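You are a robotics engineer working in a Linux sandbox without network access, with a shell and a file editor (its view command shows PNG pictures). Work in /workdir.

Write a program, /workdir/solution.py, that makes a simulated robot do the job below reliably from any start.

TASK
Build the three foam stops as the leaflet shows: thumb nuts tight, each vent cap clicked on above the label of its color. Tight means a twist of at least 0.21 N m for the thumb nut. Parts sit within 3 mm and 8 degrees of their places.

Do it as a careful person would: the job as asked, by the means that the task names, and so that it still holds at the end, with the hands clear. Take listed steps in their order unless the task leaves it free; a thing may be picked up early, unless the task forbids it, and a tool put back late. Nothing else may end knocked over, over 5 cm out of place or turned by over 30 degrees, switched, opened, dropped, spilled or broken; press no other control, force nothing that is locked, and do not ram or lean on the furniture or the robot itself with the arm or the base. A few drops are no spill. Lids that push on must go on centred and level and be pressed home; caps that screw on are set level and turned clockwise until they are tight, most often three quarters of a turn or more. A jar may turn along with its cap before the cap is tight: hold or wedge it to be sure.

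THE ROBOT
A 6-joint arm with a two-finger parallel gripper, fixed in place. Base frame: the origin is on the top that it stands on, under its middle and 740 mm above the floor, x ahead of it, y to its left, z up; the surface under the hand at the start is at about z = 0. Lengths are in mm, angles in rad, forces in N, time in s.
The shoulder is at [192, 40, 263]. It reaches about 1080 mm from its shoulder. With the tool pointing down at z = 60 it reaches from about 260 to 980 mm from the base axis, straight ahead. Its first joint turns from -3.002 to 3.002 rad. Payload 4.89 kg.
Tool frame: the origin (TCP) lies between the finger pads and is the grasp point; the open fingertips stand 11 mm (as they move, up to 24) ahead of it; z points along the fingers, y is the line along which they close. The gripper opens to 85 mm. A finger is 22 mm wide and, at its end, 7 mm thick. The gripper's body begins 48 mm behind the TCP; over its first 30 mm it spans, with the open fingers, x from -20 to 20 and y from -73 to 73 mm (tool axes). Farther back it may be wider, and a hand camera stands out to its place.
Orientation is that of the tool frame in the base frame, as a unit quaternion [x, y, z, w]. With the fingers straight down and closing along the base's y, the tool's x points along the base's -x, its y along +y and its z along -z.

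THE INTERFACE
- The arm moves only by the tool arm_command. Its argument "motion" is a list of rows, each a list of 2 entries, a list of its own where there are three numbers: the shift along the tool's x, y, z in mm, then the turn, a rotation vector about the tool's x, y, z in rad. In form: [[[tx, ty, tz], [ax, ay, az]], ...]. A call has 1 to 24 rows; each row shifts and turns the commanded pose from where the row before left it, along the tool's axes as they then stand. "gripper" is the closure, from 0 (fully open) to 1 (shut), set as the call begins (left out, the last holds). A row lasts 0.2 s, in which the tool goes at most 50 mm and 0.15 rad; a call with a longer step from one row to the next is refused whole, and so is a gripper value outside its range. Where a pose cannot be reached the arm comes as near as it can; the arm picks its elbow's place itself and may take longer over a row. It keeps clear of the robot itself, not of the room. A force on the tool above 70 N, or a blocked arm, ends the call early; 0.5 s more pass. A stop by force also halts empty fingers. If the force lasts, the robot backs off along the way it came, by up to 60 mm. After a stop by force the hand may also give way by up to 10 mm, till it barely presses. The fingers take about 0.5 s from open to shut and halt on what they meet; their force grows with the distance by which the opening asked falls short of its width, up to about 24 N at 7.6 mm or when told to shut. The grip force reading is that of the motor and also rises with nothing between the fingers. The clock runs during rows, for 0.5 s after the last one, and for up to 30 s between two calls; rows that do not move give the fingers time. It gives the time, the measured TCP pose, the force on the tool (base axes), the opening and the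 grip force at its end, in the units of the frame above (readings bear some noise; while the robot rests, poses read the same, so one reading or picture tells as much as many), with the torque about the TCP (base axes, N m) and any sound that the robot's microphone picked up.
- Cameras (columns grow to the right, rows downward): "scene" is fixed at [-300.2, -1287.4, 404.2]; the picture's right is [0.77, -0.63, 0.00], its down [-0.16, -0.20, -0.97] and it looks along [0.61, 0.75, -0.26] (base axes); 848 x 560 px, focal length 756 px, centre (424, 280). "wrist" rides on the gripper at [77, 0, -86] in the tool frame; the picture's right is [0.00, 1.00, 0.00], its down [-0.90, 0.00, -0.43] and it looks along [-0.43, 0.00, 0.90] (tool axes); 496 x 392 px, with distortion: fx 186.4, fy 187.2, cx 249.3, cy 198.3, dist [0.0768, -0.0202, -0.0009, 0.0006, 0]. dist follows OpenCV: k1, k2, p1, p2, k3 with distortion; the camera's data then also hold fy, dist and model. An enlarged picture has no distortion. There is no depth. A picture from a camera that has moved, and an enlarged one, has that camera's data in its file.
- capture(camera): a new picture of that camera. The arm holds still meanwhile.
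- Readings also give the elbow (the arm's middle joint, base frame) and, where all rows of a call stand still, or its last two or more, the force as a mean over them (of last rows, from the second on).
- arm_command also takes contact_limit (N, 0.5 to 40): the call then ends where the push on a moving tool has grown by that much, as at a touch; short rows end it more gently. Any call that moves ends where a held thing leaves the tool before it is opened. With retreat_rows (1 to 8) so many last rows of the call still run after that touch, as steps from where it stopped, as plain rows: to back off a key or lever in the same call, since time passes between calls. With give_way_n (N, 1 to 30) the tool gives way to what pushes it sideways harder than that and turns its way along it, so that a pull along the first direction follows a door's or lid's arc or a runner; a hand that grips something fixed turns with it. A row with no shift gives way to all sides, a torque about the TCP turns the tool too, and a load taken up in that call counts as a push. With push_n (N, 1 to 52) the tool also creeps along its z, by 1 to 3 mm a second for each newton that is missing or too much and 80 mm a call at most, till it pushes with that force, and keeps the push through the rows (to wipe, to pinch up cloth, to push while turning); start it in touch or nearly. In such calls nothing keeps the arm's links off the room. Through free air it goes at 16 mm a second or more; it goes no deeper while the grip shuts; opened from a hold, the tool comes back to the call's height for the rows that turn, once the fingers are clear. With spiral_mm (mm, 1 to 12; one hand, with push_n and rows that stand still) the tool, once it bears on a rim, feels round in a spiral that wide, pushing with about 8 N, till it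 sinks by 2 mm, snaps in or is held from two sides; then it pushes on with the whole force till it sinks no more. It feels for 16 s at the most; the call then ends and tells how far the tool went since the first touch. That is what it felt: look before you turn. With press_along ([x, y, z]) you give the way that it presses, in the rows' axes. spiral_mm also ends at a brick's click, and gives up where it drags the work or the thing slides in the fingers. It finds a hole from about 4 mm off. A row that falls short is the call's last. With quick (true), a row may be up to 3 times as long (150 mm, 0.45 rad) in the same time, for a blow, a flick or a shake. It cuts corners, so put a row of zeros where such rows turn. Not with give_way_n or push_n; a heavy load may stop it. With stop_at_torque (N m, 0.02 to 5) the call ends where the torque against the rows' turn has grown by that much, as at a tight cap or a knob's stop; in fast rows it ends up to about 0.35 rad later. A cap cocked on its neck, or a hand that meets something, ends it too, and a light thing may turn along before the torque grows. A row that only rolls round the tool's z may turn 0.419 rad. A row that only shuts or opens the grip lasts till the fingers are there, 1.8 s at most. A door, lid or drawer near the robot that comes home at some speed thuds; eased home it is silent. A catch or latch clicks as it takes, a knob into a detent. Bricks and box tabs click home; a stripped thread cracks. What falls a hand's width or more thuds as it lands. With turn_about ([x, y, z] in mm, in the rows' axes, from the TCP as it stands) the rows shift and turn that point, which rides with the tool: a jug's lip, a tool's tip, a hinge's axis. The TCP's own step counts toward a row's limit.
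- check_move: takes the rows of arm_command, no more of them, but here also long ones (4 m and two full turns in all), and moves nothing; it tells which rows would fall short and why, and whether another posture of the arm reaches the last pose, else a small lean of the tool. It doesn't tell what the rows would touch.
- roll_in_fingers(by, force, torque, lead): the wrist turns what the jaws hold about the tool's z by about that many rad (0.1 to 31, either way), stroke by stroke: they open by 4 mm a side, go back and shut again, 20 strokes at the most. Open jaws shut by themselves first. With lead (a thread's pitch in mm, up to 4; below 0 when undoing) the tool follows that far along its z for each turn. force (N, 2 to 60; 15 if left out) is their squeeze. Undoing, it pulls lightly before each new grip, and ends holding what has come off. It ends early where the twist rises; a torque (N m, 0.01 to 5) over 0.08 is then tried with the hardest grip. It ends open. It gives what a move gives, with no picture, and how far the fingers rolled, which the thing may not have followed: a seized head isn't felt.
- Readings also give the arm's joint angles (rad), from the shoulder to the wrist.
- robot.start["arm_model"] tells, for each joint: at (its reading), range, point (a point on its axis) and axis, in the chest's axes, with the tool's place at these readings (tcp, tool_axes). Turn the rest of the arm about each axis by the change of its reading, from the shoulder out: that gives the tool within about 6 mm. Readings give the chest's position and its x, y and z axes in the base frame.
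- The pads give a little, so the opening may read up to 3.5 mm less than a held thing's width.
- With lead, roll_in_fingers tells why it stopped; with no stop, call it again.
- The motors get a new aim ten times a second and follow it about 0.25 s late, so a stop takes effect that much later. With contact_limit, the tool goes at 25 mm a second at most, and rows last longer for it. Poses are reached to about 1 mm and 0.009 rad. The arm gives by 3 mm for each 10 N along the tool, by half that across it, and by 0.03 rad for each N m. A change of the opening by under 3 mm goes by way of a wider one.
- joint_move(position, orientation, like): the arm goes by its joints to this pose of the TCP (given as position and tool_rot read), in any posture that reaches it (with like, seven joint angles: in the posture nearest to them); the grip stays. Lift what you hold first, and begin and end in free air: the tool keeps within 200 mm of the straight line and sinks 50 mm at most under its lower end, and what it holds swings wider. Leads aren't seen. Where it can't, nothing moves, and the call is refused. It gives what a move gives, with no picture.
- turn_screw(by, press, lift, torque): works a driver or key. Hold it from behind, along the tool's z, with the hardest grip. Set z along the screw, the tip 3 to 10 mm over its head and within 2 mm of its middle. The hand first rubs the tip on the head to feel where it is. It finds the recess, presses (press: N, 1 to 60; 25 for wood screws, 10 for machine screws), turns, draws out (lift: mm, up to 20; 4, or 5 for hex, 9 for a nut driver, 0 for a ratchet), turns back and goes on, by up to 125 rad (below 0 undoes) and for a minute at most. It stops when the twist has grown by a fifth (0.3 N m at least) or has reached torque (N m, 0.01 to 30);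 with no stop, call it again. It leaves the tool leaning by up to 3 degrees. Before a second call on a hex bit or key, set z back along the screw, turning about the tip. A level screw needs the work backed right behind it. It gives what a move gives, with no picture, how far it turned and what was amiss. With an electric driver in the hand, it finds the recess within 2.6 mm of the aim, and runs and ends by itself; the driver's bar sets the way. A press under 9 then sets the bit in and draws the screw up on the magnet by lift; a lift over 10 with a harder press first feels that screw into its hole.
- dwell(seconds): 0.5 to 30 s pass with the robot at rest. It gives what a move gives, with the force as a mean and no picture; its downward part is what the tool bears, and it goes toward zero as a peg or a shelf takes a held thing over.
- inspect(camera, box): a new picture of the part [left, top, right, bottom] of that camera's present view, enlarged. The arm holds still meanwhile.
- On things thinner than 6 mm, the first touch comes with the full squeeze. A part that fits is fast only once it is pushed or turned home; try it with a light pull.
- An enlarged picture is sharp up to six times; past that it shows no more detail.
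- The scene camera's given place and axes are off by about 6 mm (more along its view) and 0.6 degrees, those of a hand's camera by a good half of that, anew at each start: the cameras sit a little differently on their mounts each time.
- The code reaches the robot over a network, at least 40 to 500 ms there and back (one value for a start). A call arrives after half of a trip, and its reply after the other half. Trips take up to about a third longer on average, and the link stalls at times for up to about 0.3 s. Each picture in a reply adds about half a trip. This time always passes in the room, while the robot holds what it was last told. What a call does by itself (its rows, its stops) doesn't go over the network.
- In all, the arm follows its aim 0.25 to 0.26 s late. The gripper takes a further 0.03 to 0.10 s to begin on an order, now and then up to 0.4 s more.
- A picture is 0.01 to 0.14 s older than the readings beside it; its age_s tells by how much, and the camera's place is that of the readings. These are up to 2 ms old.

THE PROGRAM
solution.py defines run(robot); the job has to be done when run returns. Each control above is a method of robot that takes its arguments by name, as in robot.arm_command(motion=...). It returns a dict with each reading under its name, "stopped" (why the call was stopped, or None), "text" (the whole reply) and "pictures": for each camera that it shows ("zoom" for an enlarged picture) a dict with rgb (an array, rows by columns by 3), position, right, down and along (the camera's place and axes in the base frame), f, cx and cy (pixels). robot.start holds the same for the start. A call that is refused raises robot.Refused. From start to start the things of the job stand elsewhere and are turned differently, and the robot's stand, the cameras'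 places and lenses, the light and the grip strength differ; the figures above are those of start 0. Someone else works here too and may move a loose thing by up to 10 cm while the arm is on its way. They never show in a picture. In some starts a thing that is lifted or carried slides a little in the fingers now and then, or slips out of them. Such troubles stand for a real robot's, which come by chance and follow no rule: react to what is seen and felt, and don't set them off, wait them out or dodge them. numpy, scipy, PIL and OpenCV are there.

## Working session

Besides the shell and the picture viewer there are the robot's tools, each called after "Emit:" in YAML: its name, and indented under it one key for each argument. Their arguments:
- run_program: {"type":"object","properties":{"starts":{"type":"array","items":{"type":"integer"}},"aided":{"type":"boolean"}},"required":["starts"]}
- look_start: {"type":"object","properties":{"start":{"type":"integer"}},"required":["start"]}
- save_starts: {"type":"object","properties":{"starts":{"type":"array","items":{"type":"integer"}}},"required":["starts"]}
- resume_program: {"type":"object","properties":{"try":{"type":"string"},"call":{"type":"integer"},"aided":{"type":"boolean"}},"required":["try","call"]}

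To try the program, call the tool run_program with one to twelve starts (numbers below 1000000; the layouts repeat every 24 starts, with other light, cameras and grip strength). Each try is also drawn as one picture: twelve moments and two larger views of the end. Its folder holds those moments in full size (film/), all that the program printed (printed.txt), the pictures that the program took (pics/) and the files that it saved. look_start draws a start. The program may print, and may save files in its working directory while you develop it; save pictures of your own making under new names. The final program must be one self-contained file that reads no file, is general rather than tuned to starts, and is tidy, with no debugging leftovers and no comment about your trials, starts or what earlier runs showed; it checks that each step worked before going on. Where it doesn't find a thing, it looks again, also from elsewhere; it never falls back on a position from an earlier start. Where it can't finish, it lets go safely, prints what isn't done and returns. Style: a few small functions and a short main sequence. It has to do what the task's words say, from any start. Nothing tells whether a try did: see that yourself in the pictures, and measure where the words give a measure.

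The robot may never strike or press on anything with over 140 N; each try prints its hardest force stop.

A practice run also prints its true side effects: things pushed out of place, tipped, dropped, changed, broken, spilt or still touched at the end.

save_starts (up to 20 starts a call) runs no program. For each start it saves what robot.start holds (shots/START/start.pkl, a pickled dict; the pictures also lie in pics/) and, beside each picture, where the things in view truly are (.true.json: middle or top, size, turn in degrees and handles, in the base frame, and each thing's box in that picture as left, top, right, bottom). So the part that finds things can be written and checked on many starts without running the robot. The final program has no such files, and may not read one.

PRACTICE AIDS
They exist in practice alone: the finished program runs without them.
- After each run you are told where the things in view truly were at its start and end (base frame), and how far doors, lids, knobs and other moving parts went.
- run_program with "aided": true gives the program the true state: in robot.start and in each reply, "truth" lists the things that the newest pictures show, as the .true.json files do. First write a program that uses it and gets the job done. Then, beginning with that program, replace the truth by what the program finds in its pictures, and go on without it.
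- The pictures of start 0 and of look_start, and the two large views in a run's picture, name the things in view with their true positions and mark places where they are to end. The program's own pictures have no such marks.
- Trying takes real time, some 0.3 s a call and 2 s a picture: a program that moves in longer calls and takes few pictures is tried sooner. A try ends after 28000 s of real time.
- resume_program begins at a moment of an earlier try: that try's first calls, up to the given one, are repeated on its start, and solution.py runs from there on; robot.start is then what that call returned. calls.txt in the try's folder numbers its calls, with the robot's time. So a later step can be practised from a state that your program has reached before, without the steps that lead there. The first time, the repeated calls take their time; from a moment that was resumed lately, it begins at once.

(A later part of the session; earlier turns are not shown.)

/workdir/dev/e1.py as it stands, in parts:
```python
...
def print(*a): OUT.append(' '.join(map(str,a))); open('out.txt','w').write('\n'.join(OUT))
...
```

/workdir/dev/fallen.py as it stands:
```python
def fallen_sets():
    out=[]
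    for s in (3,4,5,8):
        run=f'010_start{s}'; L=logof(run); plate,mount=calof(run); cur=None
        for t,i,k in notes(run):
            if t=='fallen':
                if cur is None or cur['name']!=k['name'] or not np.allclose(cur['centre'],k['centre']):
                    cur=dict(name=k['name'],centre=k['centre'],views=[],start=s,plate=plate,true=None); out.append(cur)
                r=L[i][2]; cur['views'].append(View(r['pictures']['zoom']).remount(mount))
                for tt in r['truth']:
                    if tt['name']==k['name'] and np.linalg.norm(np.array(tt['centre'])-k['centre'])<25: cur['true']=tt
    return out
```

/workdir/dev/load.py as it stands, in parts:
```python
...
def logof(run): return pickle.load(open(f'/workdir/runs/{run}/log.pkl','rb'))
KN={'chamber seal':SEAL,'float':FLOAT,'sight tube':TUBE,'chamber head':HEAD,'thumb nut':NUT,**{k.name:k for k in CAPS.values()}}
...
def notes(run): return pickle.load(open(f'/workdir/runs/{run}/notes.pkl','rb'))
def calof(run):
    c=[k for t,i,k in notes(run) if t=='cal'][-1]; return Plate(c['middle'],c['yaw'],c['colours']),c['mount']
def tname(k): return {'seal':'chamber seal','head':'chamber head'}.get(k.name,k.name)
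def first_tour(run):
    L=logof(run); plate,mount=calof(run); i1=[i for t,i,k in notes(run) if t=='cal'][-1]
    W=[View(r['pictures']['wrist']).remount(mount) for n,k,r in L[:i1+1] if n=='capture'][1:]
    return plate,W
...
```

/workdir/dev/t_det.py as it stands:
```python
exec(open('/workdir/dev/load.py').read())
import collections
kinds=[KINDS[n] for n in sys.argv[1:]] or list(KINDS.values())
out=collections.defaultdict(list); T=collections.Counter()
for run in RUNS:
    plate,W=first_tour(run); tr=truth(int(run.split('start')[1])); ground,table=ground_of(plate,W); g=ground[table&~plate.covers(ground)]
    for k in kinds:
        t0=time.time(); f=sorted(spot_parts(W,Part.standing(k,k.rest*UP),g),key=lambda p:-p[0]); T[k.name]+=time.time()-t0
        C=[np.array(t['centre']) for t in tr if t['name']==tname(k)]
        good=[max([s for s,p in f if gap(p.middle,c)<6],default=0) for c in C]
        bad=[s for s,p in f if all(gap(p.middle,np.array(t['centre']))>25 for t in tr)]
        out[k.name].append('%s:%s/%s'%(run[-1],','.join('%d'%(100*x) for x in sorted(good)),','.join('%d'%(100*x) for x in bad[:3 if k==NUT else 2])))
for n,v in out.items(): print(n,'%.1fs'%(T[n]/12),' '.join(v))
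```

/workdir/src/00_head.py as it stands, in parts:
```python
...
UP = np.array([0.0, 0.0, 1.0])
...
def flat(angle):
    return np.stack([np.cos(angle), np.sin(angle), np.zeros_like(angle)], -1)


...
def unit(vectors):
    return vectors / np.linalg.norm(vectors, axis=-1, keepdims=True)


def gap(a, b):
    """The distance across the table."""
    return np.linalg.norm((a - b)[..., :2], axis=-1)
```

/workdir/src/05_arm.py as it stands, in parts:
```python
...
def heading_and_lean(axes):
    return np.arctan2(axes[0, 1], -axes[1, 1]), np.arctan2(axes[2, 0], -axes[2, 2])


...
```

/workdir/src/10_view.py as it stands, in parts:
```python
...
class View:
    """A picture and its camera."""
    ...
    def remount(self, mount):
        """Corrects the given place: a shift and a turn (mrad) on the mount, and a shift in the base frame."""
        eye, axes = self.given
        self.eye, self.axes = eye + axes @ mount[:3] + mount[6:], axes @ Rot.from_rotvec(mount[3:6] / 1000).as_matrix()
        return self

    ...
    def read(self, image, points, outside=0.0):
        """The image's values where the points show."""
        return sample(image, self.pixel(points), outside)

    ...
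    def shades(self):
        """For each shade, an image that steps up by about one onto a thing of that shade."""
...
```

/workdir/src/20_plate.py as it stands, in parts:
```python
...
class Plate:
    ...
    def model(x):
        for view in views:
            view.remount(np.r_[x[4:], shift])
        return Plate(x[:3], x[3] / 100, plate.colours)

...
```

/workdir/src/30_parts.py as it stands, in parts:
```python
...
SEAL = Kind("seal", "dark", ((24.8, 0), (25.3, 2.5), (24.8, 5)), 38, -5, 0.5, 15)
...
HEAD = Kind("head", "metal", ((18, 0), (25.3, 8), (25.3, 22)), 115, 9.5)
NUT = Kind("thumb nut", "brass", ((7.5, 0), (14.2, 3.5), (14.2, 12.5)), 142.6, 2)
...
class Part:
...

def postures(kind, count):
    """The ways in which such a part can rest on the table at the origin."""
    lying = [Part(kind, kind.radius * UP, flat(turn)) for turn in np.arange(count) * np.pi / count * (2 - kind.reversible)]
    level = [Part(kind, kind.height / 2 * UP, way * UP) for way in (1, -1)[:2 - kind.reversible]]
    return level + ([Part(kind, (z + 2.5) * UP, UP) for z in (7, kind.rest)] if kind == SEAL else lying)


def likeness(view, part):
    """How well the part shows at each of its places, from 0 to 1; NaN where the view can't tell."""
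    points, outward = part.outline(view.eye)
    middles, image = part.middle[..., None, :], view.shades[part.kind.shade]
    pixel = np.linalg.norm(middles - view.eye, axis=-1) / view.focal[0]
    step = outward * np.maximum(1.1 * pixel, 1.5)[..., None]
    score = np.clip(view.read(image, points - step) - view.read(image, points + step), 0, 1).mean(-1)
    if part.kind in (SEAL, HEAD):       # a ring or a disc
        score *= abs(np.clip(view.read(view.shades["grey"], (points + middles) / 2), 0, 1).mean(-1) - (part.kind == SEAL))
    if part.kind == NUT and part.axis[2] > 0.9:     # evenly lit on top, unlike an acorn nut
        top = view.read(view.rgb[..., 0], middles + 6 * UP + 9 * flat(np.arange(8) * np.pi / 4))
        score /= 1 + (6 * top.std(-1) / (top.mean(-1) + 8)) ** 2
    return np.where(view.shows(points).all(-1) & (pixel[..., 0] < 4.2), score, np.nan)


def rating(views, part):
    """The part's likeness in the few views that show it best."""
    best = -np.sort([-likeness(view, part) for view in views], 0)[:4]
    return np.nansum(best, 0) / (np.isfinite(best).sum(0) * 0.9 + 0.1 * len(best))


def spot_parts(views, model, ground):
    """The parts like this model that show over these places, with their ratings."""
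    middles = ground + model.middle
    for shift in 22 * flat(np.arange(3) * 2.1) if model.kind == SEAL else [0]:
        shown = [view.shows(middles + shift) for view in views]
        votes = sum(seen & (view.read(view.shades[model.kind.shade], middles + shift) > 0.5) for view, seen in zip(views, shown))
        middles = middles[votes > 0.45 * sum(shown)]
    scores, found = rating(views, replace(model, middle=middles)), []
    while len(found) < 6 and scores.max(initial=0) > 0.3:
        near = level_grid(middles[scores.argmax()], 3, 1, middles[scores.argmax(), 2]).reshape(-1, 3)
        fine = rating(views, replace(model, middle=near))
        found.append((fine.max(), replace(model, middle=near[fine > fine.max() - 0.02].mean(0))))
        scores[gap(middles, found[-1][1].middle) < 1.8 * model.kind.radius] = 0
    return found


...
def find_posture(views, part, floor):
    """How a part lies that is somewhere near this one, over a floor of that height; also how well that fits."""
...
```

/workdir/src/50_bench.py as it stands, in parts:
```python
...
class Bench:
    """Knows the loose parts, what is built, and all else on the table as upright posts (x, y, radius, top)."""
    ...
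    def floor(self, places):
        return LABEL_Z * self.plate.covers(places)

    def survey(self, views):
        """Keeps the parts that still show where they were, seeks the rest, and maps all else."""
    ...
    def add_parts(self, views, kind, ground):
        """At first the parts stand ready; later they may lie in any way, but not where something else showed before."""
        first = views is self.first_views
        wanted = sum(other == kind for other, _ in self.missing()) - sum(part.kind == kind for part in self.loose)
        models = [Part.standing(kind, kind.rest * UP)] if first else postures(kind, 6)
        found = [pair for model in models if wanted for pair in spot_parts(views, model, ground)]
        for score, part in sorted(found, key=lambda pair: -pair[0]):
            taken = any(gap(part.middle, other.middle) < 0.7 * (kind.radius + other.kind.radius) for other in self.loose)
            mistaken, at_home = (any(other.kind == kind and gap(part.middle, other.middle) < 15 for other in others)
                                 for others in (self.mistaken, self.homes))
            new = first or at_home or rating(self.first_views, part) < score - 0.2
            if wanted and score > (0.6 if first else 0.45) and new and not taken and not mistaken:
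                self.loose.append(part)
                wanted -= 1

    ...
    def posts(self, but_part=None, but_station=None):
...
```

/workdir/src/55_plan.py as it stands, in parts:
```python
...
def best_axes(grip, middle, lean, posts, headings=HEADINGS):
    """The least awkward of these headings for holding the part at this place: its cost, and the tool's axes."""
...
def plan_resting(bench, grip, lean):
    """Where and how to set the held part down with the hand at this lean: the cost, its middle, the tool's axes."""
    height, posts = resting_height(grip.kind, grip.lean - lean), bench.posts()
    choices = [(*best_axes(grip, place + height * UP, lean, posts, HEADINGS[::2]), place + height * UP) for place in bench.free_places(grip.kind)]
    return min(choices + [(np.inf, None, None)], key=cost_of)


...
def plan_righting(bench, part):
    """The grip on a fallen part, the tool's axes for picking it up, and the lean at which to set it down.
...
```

View /tmp/m.png

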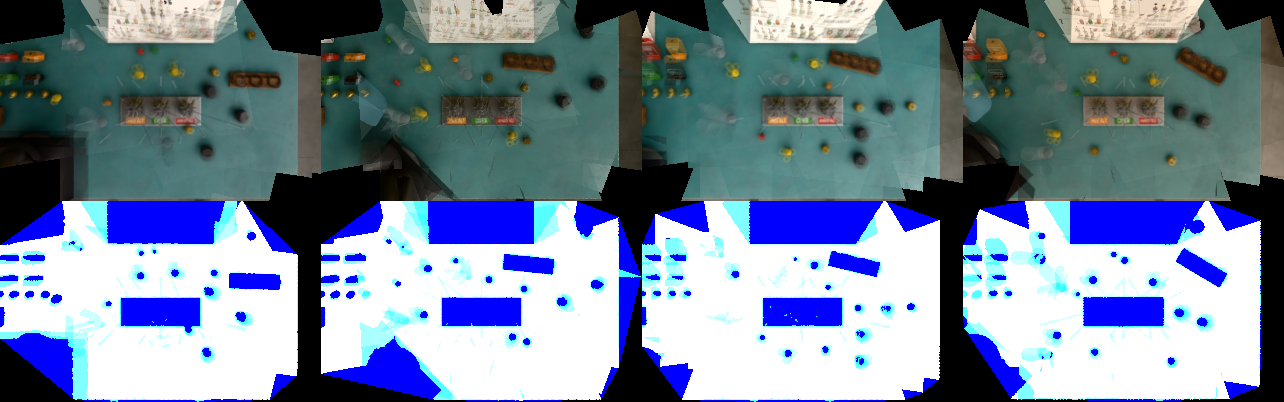

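```bash
cd /workdir && python - <<'EOF'
p='src/30_parts.py'; s=open(p).read()
s=s.replace('''    middles = ground + model.middle
    for shift''','''    middles, images = ground + model.middle, [np.float32(view.shades[model.kind.shade]) for view in views]
    images = [image - cv2.blur(image, (71, 71)) for image in images]
    for shift''')
s=s.replace('''        votes = sum(seen & (view.read(view.shades[model.kind.shade], middles + shift) > 0.5) for view, seen in zip(views, shown))
''','''        votes = sum(seen & (view.read(image, middles + shift) > 0.45) for view, image, seen in zip(views, images, shown))
''')
open(p,'w').write(s)
EOF
python dev/t_det.py seal "sight tube" head "thumb nut" | cut -c1-260
cat > dev/t_resurvey.py <<'EOF'
exec(open('/workdir/dev/load.py').read())
class E:
    class arm: pass
for s in (3,4,5,8):
    run=f'010_start{s}'; L=logof(run); plate,W=first_tour(run); mount=calof(run)[1]; N=notes(run)
    t0=time.time(); b=Bench(E,plate,W); print('start',s,'first',len(b.loose),'%.0fs'%(time.time()-t0))
    I=[i for t,i,k in N if t in('tour0','tour1')]
    for i0,i1 in list(zip(I[::2],I[1::2]))[:2]:
        R=[r for n,k,r in L[i0:i1+1] if n=='capture']; V=[View(r['pictures']['wrist']).remount(mount) for r in R]
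        T={tuple(np.round(np.array(t['centre'])/6)):t for r in R for t in r['truth']}.values()
        t0=time.time(); b.survey(V); o=[]
        for p in b.loose:
            if not p.known:
                t=[t for t in T if t['name']==tname(p.kind) and gap(np.array(t['centre']),p.middle)<15]
                o.append('%s%d:%s'%(p.kind.name.split()[-1],100*rating(V,p),'%.0fmm/t%d/%d'%(gap(np.array(t[0]['centre']),p.middle),np.degrees(np.arccos(p.axis[2])),t[0]['tilt']) if t else '?'+str(p.middle.round())))
        miss=[(t['name'],t['centre'],t['tilt']) for t in T if not any(gap(np.array(t['centre']),p.middle)<15 for p in b.loose)]
        print('  %.0fs'%(time.time()-t0),len(b.loose),' '.join(o),'MISS',miss)
EOF
timeout 560 python dev/t_resurvey.py
```

```text
seal 0.6s 0:73,80,81/39,33 1:66,71,75/37 2:89,95,98/32 6:94,95,95/42,42 7:71,73,87/42,40 9:82,92,94/40,40 0:70,78,79/42,39 2:89,97,98/32,30 3:89,92,95/43,38 4:72,73,84/41,40 5:83,90,94/36 8:85,96,96/42,38
sight tube 2.5s 0:74,76,83/49,43 1:88,90,90/42,41 2:56,97,99/47,45 6:83,96,100/49,46 7:76,96,98/44,44 9:90,99,100/50,50 0:0,75,76/44,43 2:55,97,99/48,46 3:0,90,100/45,44 4:92,96,100/45,44 5:94,100,100/43,41 8:89,96,99/42,40
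head 1.5s 0:90,94,97/38 1:97,98,99/51,31 2:94,98,99/ 6:0,99,100/41,37 7:90,98,98/31 9:0,95,97/31 0:86,88,90/ 2:95,99,99/39,36 3:90,97,99/37,37 4:91,99,99/39 5:94,97,98/35,30 8:72,94,98/36
thumb nut 0.7s 0:92,93/65,40 1:82,97/98 2:75,96/97 6:94,98/94,48 7:84,90/89,41 9:77,97/87,47,46 0:86,88/61,36 2:75,95/96,43 3:97,98/94 4:91,98/88 5:80,94/76 8:98,98/97
start 3 first 17 11s
  61s 16 tube100:1mm/t0/0 float98:1mm/t0/0 head100:1mm/t180/180 cap99:1mm/t180/0 nut82:2mm/t180/180 MISS [('chamber seal', [620.0, -196.0, 15.0], 149), ('sight tube', [320.0, -238.0, 40.0], 0)]
  69s 17 tube99:1mm/t0/0 tube63:6mm/t0/0 float99:0mm/t0/0 float99:1mm/t0/0 head100:1mm/t180/180 head63:2mm/t90/90 seal100:2mm/t0/180 cap79:1mm/t90/0 cap99:1mm/t180/0 nut98:1mm/t0/0 nut82:2mm/t180/180 MISS [('chamber seal', [620.0, -196.0, 15.0], 149)]
start 4 first 18 10s
  48s 18 tube99:1mm/t0/0 float97:0mm/t0/0 head99:0mm/t0/0 seal100:2mm/t0/180 cap97:1mm/t90/90 nut97:1mm/t180/180 MISS []
  60s 18 tube96:1mm/t0/0 tube86:1mm/t90/90 float98:1mm/t0/0 float95:2mm/t0/0 head99:0mm/t0/0 head87:0mm/t0/0 seal99:2mm/t0/180 seal84:3mm/t0/8 cap94:1mm/t90/90 cap91:2mm/t90/90 nut97:1mm/t180/180 nut77:4mm/t90/90 MISS []
start 5 first 18 9s
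  42s 18 tube99:1mm/t0/0 float86:0mm/t90/90 head97:1mm/t0/0 seal100:1mm/t0/180 cap99:1mm/t0/0 nut98:1mm/t0/0 MISS []
  42s 18 tube100:2mm/t0/0 tube75:1mm/t90/90 float99:1mm/t0/0 float83:0mm/t90/90 head98:1mm/t0/0 head96:1mm/t0/0 seal100:0mm/t0/180 seal78:1mm/t0/20 cap99:1mm/t180/0 nut98:0mm/t0/0 nut79:?[ 475. -460.    6.] nut75:1mm/t0/0 MISS []
start 8 first 18 7s
  41s 17 tube100:1mm/t0/0 float99:0mm/t0/0 seal80:3mm/t0/169 cap95:1mm/t0/0 nut99:0mm/t0/0 MISS [('chamber head', [-225.0, -947.0, -729.0], 180)]
  49s 17 tube95:2mm/t0/0 tube90:1mm/t0/0 float99:0mm/t0/0 float85:1mm/t90/90 head97:1mm/t0/0 seal99:1mm/t0/180 seal77:3mm/t0/169 cap98:1mm/t90/90 cap96:1mm/t180/0 nut99:0mm/t180/0 nut90:1mm/t0/0 MISS [('chamber head', [-225.0, -947.0, -729.0], 180)]
```

```bash
cd /workdir && python - <<'EOF'
p='src/30_parts.py'; s=open(p).read()
s=s.replace("votes > 0.45 * sum(shown)","votes > 0.3 * sum(shown)")
a=s.index('    if part.kind in (SEAL, HEAD):'); b=s.index('    if part.kind == NUT and')
s=s[:a]+'''    if part.kind == SEAL:       # lighter within
        score *= np.clip(view.read(image, points - 3 * outward) - view.read(image, (points + middles) / 2), 0, 1).mean(-1)
    if part.kind == HEAD:
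        score *= np.clip(view.read(view.shades["grey"], (points + middles) / 2), 0, 1).mean(-1)
'''+s[b:]
a=s.index('def postures'); b=s.index('def likeness')
s=s[:a]+'''def postures(kind, count):
    """The ways in which such a part can come to rest over the origin; a seal often leans on something."""
    turns = np.arange(count) * 2 * np.pi / count
    if kind == SEAL:
        return [Part(kind, z * UP, UP) for z in (2.5, 9, 17.5)] + [Part(kind, 14 * UP, unit(UP + flat(turn) / 2)) for turn in turns]
    level = [Part(kind, kind.height / 2 * UP, axis) for axis in ([UP] if kind.reversible else [UP, -UP])]
    return level + [Part(kind, kind.radius * UP, flat(turn / 2 if kind.reversible else turn)) for turn in turns]


'''+s[b:]
open(p,'w').write(s)
p='src/50_bench.py'; s=open(p).read()
s=s.replace("postures(kind, 6)","postures(kind, 8)")
open(p,'w').write(s)
EOF
python dev/t_det.py seal "sight tube" | cut -c1-260
cat > dev/t_plan.py <<'EOF'
exec(open('/workdir/dev/load.py').read()); exec(open('/workdir/dev/fallen.py').read())
class E:
    class arm: pass
F=fallen_sets()
deg=lambda a:np.degrees(heading_and_lean(a)).round()
for s in (3,4,5,8):
    run=f'010_start{s}'; plate,W=first_tour(run); b=Bench(E,plate,W); base=list(b.loose)
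    for f in F:
        if f['start']!=s or not f['true']: continue
        k=KN[f['name']]; c=np.array(f['true']['centre'])
        if f['true']['tilt']==0 and k!=SEAL: continue
        p,q=find_posture(f['views'][1:],Part(k,c*[1,1,0]+k.height/2*UP,UP),b.floor(c))
        b.loose=[x for x in base if gap(x.middle,c)>x.extent+p.extent and not (k==SEAL and x is [h for h in base if h.kind==SEAL][0])]+[p]
        t0=time.time(); r=plan_righting(b,p)
        if r is None: print(s,k.name,f['true']['tilt'],'NONE',c); continue
        g,a,down=r; pc=best_axes(g,p.middle,heading_and_lean(a)[1],b.posts(but_part=p),[heading_and_lean(a)[0]])[0]; rc,ra,rm=plan_resting(b,g,down)
        print(s,k.name,f['true']['tilt'],'pick',deg(a),'cost %.0f'%pc,'grip',g.middle[::2],'%.0f'%np.degrees(g.lean),'down',deg(ra),'cost %.0f'%rc,'%.0fs'%(time.time()-t0))
EOF
timeout 560 python dev/t_plan.py
```

```text
seal 0.7s 0:80,85,86/ 1:89,90,94/ 2:90,96,97/ 6:94,98,99/ 7:89,96,96/ 9:79,87,90/ 0:80,84,85/ 2:90,97,97/ 3:95,95,97/ 4:87,90,90/ 5:79,95,96/ 8:96,97,98/
sight tube 3.2s 0:74,76,83/49,43 1:88,90,90/42,41 2:56,97,99/47,45 6:83,96,100/49,46 7:76,96,98/44,44 9:90,99,100/50,50 0:0,75,76/44,43 2:55,97,99/48,46 3:90,96,100/45,44 4:92,96,100/45,44 5:94,100,100/43,41 8:89,96,99/42,40
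3 head 180 pick [158.  49.] cost 0 grip [-3.  14.5] -131 down [120. -41.] cost 0 8s
3 thumb nut 180 pick [-60. -34.] cost 4 grip [ 4.  22.3] 146 down [90. 56.] cost 0 6s
3 seal 149 pick [-158.   40.] cost 9 grip [ 0.  14.5] 9 down [150.   9.] cost 0 1s
3 head 90 pick [136.   0.] cost 0 grip [ 0.  14.5] -90 down [120.   0.] cost 0 1s
3 seal 180 pick [180.   0.] cost 0 grip [ 0. 19.] 0 down [150.   0.] cost 0 2s
3 seal 113 pick [ 51. -29.] cost 23 grip [ 0.  14.5] 40 down [165.  40.] cost 9 1s
4 thumb nut 180 pick [ 15. -40.] cost 1 grip [ 5.  22.3] 140 down [120.  50.] cost 0 7s
4 orange vent cap 90 pick [-110.   29.] cost 50 grip [-2.  19.9] -61 down [120.  29.] cost 0 1s
4 seal 180 pick [-128.  -29.] cost 1 grip [ 9.  19.5] -28 down [150. -28.] cost 0 1s
4 sight tube 90 pick [113. -29.] cost 8 grip [ 0.  15.2] 61 down [120.  61.] cost 0 1s
4 thumb nut 90 pick [-170.  -40.] cost 7 grip [-6.  21.3] 50 down [120.  50.] cost 0 1s
4 green vent cap 90 pick [-165.   49.] cost 55 grip [-3.  20.9] 139 down [120.  49.] cost 0 1s
4 seal 8 pick [ 16. -17.] cost 25 grip [ 2. 18.] -26 down [150. -26.] cost 0 1s
4 seal 7 pick [117. -17.] cost 12 grip [ 0. 18.] -27 down [150. -27.] cost 0 0s
5 float 90 pick [-129.  -29.] cost 7 grip [ 0.  17.3] 61 down [-150.   61.] cost 0 1s
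5 seal 180 pick [-172.    0.] cost 0 grip [ 0. 19.] 0 down [105.   0.] cost 0 2s
5 sight tube 90 pick [-158.    0.] cost 0 grip [ 0.  15.2] -90 down [180.   0.] cost 0 1s
5 seal 20 NONE [ 857. -310.   11.]
5 sight tube 90 pick [ 73. -29.] cost 20 grip [ 0.  15.2] 61 down [150.  61.] cost 0 1s
5 float 90 pick [120.  49.] cost 0 grip [ 0.  17.3] -41 down [-165.  -41.] cost 0 1s
5 seal 0 pick [-53.  29.] cost 1 grip [-8.  19.5] 28 down [75. 28.] cost 0 2s
8 seal 169 pick [-118.  -40.] cost 13 grip [ 3. 18.] -27 down [150. -27.] cost 0 0s
8 float 90 pick [-104.  -34.] cost 1 grip [ 0.  17.3] 56 down [120.  56.] cost 0 1s
8 green vent cap 90 pick [175.   0.] cost 0 grip [ 0.  17.9] -90 down [120.   0.] cost 0 1s
8 seal 180 pick [-165.  -29.] cost 0 grip [ 9.  19.5] -28 down [150. -28.] cost 0 1s
8 float 90 pick [165. -34.] cost 0 grip [ 0.  17.3] 56 down [120.  56.] cost 0 1s
8 seal 10 pick [-167.  -34.] cost 56 grip [ 3.  19.5] -25 down [150. -25.] cost 0 0s
```

```bash
cd /workdir; ls; wc -l src/*.py; cat src/00_head.py src/05_arm.py
```

```text
dev
old
pics
runs
shots
solution.py
src
start0
   59 src/00_head.py
  177 src/05_arm.py
   90 src/10_view.py
   78 src/20_plate.py
  161 src/30_parts.py
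   94 src/40_eyes.py
   89 src/50_bench.py
  112 src/55_plan.py
  232 src/60_build.py
 1092 total
"""Builds the three foam stops: seals, floats, sight tubes, heads, thumb nuts, vent caps.

Lengths are in mm, angles in rad. A tool orientation is given by its heading (the side that the hand camera is on)
and its lean (which raises that side, so that a rod passes beside the palm).
"""
from contextlib import suppress
from dataclasses import dataclass, replace
from functools import cache, cached_property
from itertools import permutations, product

import cv2
import numpy as np
from scipy import ndimage
from scipy.optimize import least_squares
from scipy.spatial.distance import cdist
from scipy.spatial.transform import Rotation as Rot

UP = np.array([0.0, 0.0, 1.0])
STILL = [[0, 0, 0], [0, 0, 0]]

SHOULDER = np.array([60.0, 0.0, 263.0])
UPPER_ARM, FOREARM, SIDE_OFFSET, WRIST_LINK, TOOL_LENGTH = 425.0, 392.0, 134.0, 100.0, 242.0
CAMERA, CAMERA_PITCH = np.array([77.0, 0.0, -86.0]), 0.445
STAND = (-140, 150, -215, 215, 105)     # the robot's own: from and to x, from and to y, top
POLE = np.array([-70.0, -155.0, 0.0])   # on that stand
CARRY_Z, CARRY_FOOT = 225.0, 195.0      # how high the empty hand and a part's foot travel
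GAPE = 16.0                 # how much wider than a part the fingers open

PITCH, LABEL_SIZE, LABEL_Z, LABEL_TO_ROD = 98.0, (74.0, 26.0), 4.3, 47.0
LABEL_COLOURS = ("red", "green", "orange")
ROD_TOP, SPIGOT_TOP = 166.0, 50.0
THREAD, NUT_TIPS, TIGHT = 1.0, 141.5, 0.32      # the rod's pitch, the fingertips' height by a nut, the twist in N m
ATTEMPTS, HOPELESS = 6, 150.0   # goes at one step; the cost beyond which a plan is no good


class Setback(Exception):
    """A step went wrong in a way that another go may mend."""


class Unfinished(Exception):
    """The job can't be finished."""


def flat(angle):
    return np.stack([np.cos(angle), np.sin(angle), np.zeros_like(angle)], -1)


def wrap(angle):
    return (angle + np.pi) % (2 * np.pi) - np.pi


def unit(vectors):
    return vectors / np.linalg.norm(vectors, axis=-1, keepdims=True)


def gap(a, b):
    """The distance across the table."""
    return np.linalg.norm((a - b)[..., :2], axis=-1)



# ---------------------------------------------------------------- the arm

def orientation(heading, lean):
    upright = np.column_stack([flat(heading), flat(heading - np.pi / 2), -UP])
    return upright @ Rot.from_rotvec([0, lean, 0]).as_matrix()


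def heading_and_lean(axes):
    return np.arctan2(axes[0, 1], -axes[1, 1]), np.arctan2(axes[2, 0], -axes[2, 2])


def turn_between(axes, other):
    return Rot.from_matrix(axes.T @ other).as_rotvec()


def closure(opening):
    return float(np.clip(1 - opening / 85, 0, 1))


def finger_reach(opening):
    """How far the fingertips stand ahead of the TCP."""
    return 24 - 54 * (1 - np.sqrt(1 - (max(opening / 2 - 5, 0) / 57) ** 2))


@cache
def hand_points(opening, spacing=12):
    """Points all over the fingers, their links, the palm, the camera and the box opposite, in the tool's frame."""
    pad, tip = opening / 2, finger_reach(opening)
    boxes = [(-11, 11, pad, pad + 7, tip - 22, tip), (-12, 12, pad, pad + 14, tip - 42, tip - 24),
             (-15, 15, pad, max(pad + 32, 50), tip - 70, tip - 44), (-20, 20, 0, 70, -110, -62),
             (-20, 20, 0, 25, -60, -48), (65, 101, 0, 15, -120, -84), (-57, -34, 0, 25, -130, -92)]
    half = np.array([point for box in boxes for point in product(
        *[np.linspace(a, b, int((b - a) / spacing) + 2) for a, b in zip(box[::2], box[1::2])])])
    return np.vstack([half, half * [1, -1, 1]])


def wrist_and_azimuth(tcp, axes):
    """The wrist's place from the shoulder, and the way that the arm points."""
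    wrist = tcp - TOOL_LENGTH * axes[:, 2] - SHOULDER
    return wrist, np.arctan2(wrist[1], wrist[0]) - np.arcsin(SIDE_OFFSET / max(gap(wrist, 0), SIDE_OFFSET))


def posture(tcp, axes):
    """The wrist's roll and balls (x, y, z, radius) round the arm's links; None if the robot can't take the pose."""
    wrist, azimuth = wrist_and_azimuth(tcp, axes)
    side = flat(azimuth + np.pi / 2)
    link = unit(np.cross(axes[:, 2], side))
    roll = np.arctan2(np.cross(axes[:, 0], link) @ axes[:, 2], -link @ axes[:, 0])
    knuckle = wrist - WRIST_LINK * link - SIDE_OFFSET * side
    span = np.linalg.norm(knuckle)
    if gap(wrist, 0) < SIDE_OFFSET + 50 or not 175 < span < UPPER_ARM + FOREARM - 2 or abs(roll) > 2.88 or azimuth < -2:
        return None
    along = (span ** 2 + UPPER_ARM ** 2 - FOREARM ** 2) / (2 * span)
    elbow = (along * knuckle + np.sqrt(UPPER_ARM ** 2 - along ** 2) * np.cross(knuckle, side)) / span
    links = np.array([(-160 * UP, 0 * UP), (0 * UP, 190 * side), (138 * side, elbow + 138 * side), (elbow, knuckle),
                      (knuckle, knuckle + 40 * side), (knuckle + 130 * side, wrist), (wrist, wrist + 115 * axes[:, 2])])
    lines = SHOULDER + np.linspace(links[:, 0], links[:, 1], 12, axis=1)
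    body, moving = lines[:3].reshape(-1, 3), lines[2:].reshape(-1, 3)
    if (gap(moving, POLE).min() < 78 or cdist(moving[-24:], body).min() < 145
            or cdist(tcp + hand_points(85, 99) @ axes.T, body).min() < 100):
        return None
    return roll, np.column_stack([moving, np.repeat([58, 48, 58, 50, 42], 12)])


def clearance(points, radii, posts):
    """The least room between these balls and upright posts (x, y, radius, top)."""
    across = cdist(points[:, :2], posts[:, :2]) - posts[:, 2]
    above = points[:, 2:] - posts[:, 3]
    distance = np.maximum(np.maximum(across, above), 0.7 * (across + above))
    return (distance.min(1, initial=100) - radii).min()


def route(start, goal, height, detour):
    """Poses that lead up to the height, round the base, and straight down; with a detour, at an easy distance."""
    stops = []
    for tcp, axes in (start, goal):
        (wrist, azimuth), (heading, lean) = wrist_and_azimuth(tcp, axes), heading_and_lean(axes)
        stops.append([np.arctan2(wrist[1], wrist[0]), gap(wrist, 0), max(tcp[2], height),
                      azimuth + np.pi + wrap(heading - azimuth - np.pi), lean])
    if detour:
        stops[1:1] = [[bearing, np.clip(radius, 450, 700), *rest] for bearing, radius, *rest in stops]
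    poses = []
    for here, there in zip(stops, stops[1:]):
        sweep = np.abs(np.subtract(here, there)) @ [max(here[1], there[1]) / 60, 1 / 60, 1 / 60, 5, 5]
        for bearing, radius, z, heading, lean in np.linspace(here, there, int(sweep) + 2):
            axes = orientation(heading, lean)
            poses.append(((SHOULDER + radius * flat(bearing) + TOOL_LENGTH * axes[:, 2]) * [1, 1, 0] + z * UP, axes))
    return poses + [goal]


class Arm:
    """Moves the tool. Rows count from the commanded pose, so this keeps an estimate of it: the aim."""

    def __init__(self, robot):
        self.robot = robot
        self.tall = np.zeros((0, 4))    # the posts that routes must keep clear of
        self.snapped = False
        self.note(robot.start, fresh=True)

    def note(self, reply, fresh=False, feeling=False):
        """Takes in a reply; tells whether the call ran to its end. Only a call that feels its way may end early."""
        self.reply, self.opening = reply, reply["opening"]
        self.tcp, self.axes = np.array(reply["position"]), Rot.from_quat(reply["tool_rot"]).as_matrix()
        self.snapped |= any(line.startswith("heard") and "snap" in line for line in reply["text"].splitlines())
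        stop = "a pose was out of reach" if "out of reach" in reply["text"] else reply["stopped"]
        if fresh or stop:
            self.aim, self.aim_axes, self.doubt = self.tcp, self.axes, 1.0
        trust = self.doubt / (self.doubt + 1)
        self.aim, self.doubt = self.aim + trust * (self.tcp - self.aim), trust
        self.aim_axes = self.aim_axes @ Rot.from_rotvec(0.25 * turn_between(self.aim_axes, self.axes)).as_matrix()
        if stop and (not feeling or any(words in stop for words in ("left the tool", "its limit", "out of reach"))):
            raise Setback(stop.split(";")[0])
        return not stop

    def follow(self, poses, **options):
        """Goes through the poses; tells whether it got to the last one without a touch."""
        rows, tcp, axes = [], self.aim, self.aim_axes
        for goal, goal_axes in poses:
            turn = turn_between(axes, goal_axes)
            count = int(max(np.linalg.norm(goal - tcp) / 48, np.linalg.norm(turn) / 0.145)) + 1
            shift, turn = (goal - tcp) / count, turn / count
            for _ in range(count):
                row = [(axes.T @ shift).tolist(), turn.tolist()]
                tcp, axes = tcp + shift, axes @ Rot.from_rotvec(turn).as_matrix()
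                rows.append((row, tcp, axes))
        for first in range(0, len(rows), 24):
            batch = rows[first:first + 24]
            self.doubt += 0.03 + (np.linalg.norm(batch[-1][1] - self.aim) / 150) ** 2
            self.aim, self.aim_axes = batch[-1][1:]
            reply = self.robot.arm_command(motion=[row[0] for row in batch], **options)
            if not self.note(reply, feeling="contact_limit" in options):
                return False
        return True

    def line(self, goal, axes=None, **options):
        return self.follow([(goal, self.aim_axes if axes is None else axes)], **options)

    def fits(self, tcp, axes):
        """Whether the robot can take this pose, clear of all tall things, also with a part in the hand."""
        links = posture(tcp, axes)
        hand = tcp + np.vstack([hand_points(85, 99) @ axes.T, (CARRY_FOOT - CARRY_Z) * UP])
        return bool(links) and min(clearance(hand, 10, self.tall), clearance(links[1][:, :3], links[1][:, 3], self.tall)) > 0

    def travel(self, goal, axes, height=CARRY_Z, **options):
        """Takes the first of a few routes that fits, or the one that fits best."""
        best = (np.inf, None)
        for rise, detour in product((0, 70), (False, True)):
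            poses = route((self.aim, self.aim_axes), (goal, axes), height + rise, detour)
            best = min(best, (sum(not self.fits(*pose) for pose in poses[:-1]), poses), key=lambda pair: pair[0])
            if best[0] == 0:
                break
        self.follow(best[1], **options)

    def settle(self, goal, axes):
        """Corrects the pose till it reads close to the goal; tells whether nothing was in the way."""
        for _ in range(3):
            if gap(self.tcp, goal) > 0.5 or abs(self.tcp[2] - goal[2]) > 1:
                self.doubt += 0.3
                if not self.line(goal, axes, contact_limit=8):
                    return False
        return True

    def grip(self, opening):
        self.note(self.robot.arm_command(motion=[STILL], gripper=closure(opening)))

    def push(self, force, **options):
        """Presses straight down with this force."""
        down = (self.axes.T @ -UP).tolist()
        self.note(self.robot.arm_command(motion=[STILL] * 4, push_n=force, press_along=down, **options), True, True)

    def roll(self, angle, step=0.4, lead=0.0, **options):
        """Turns about the tool's z, going along it by the lead for each turn; tells whether it got to the end."""
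        count = int(abs(angle) / step) + 1
        row = [[0, 0, lead * angle / count / (2 * np.pi)], [0, 0, angle / count]]
        return self.note(self.robot.arm_command(motion=[row] * count, **options), True, "stop_at_torque" in options)
```

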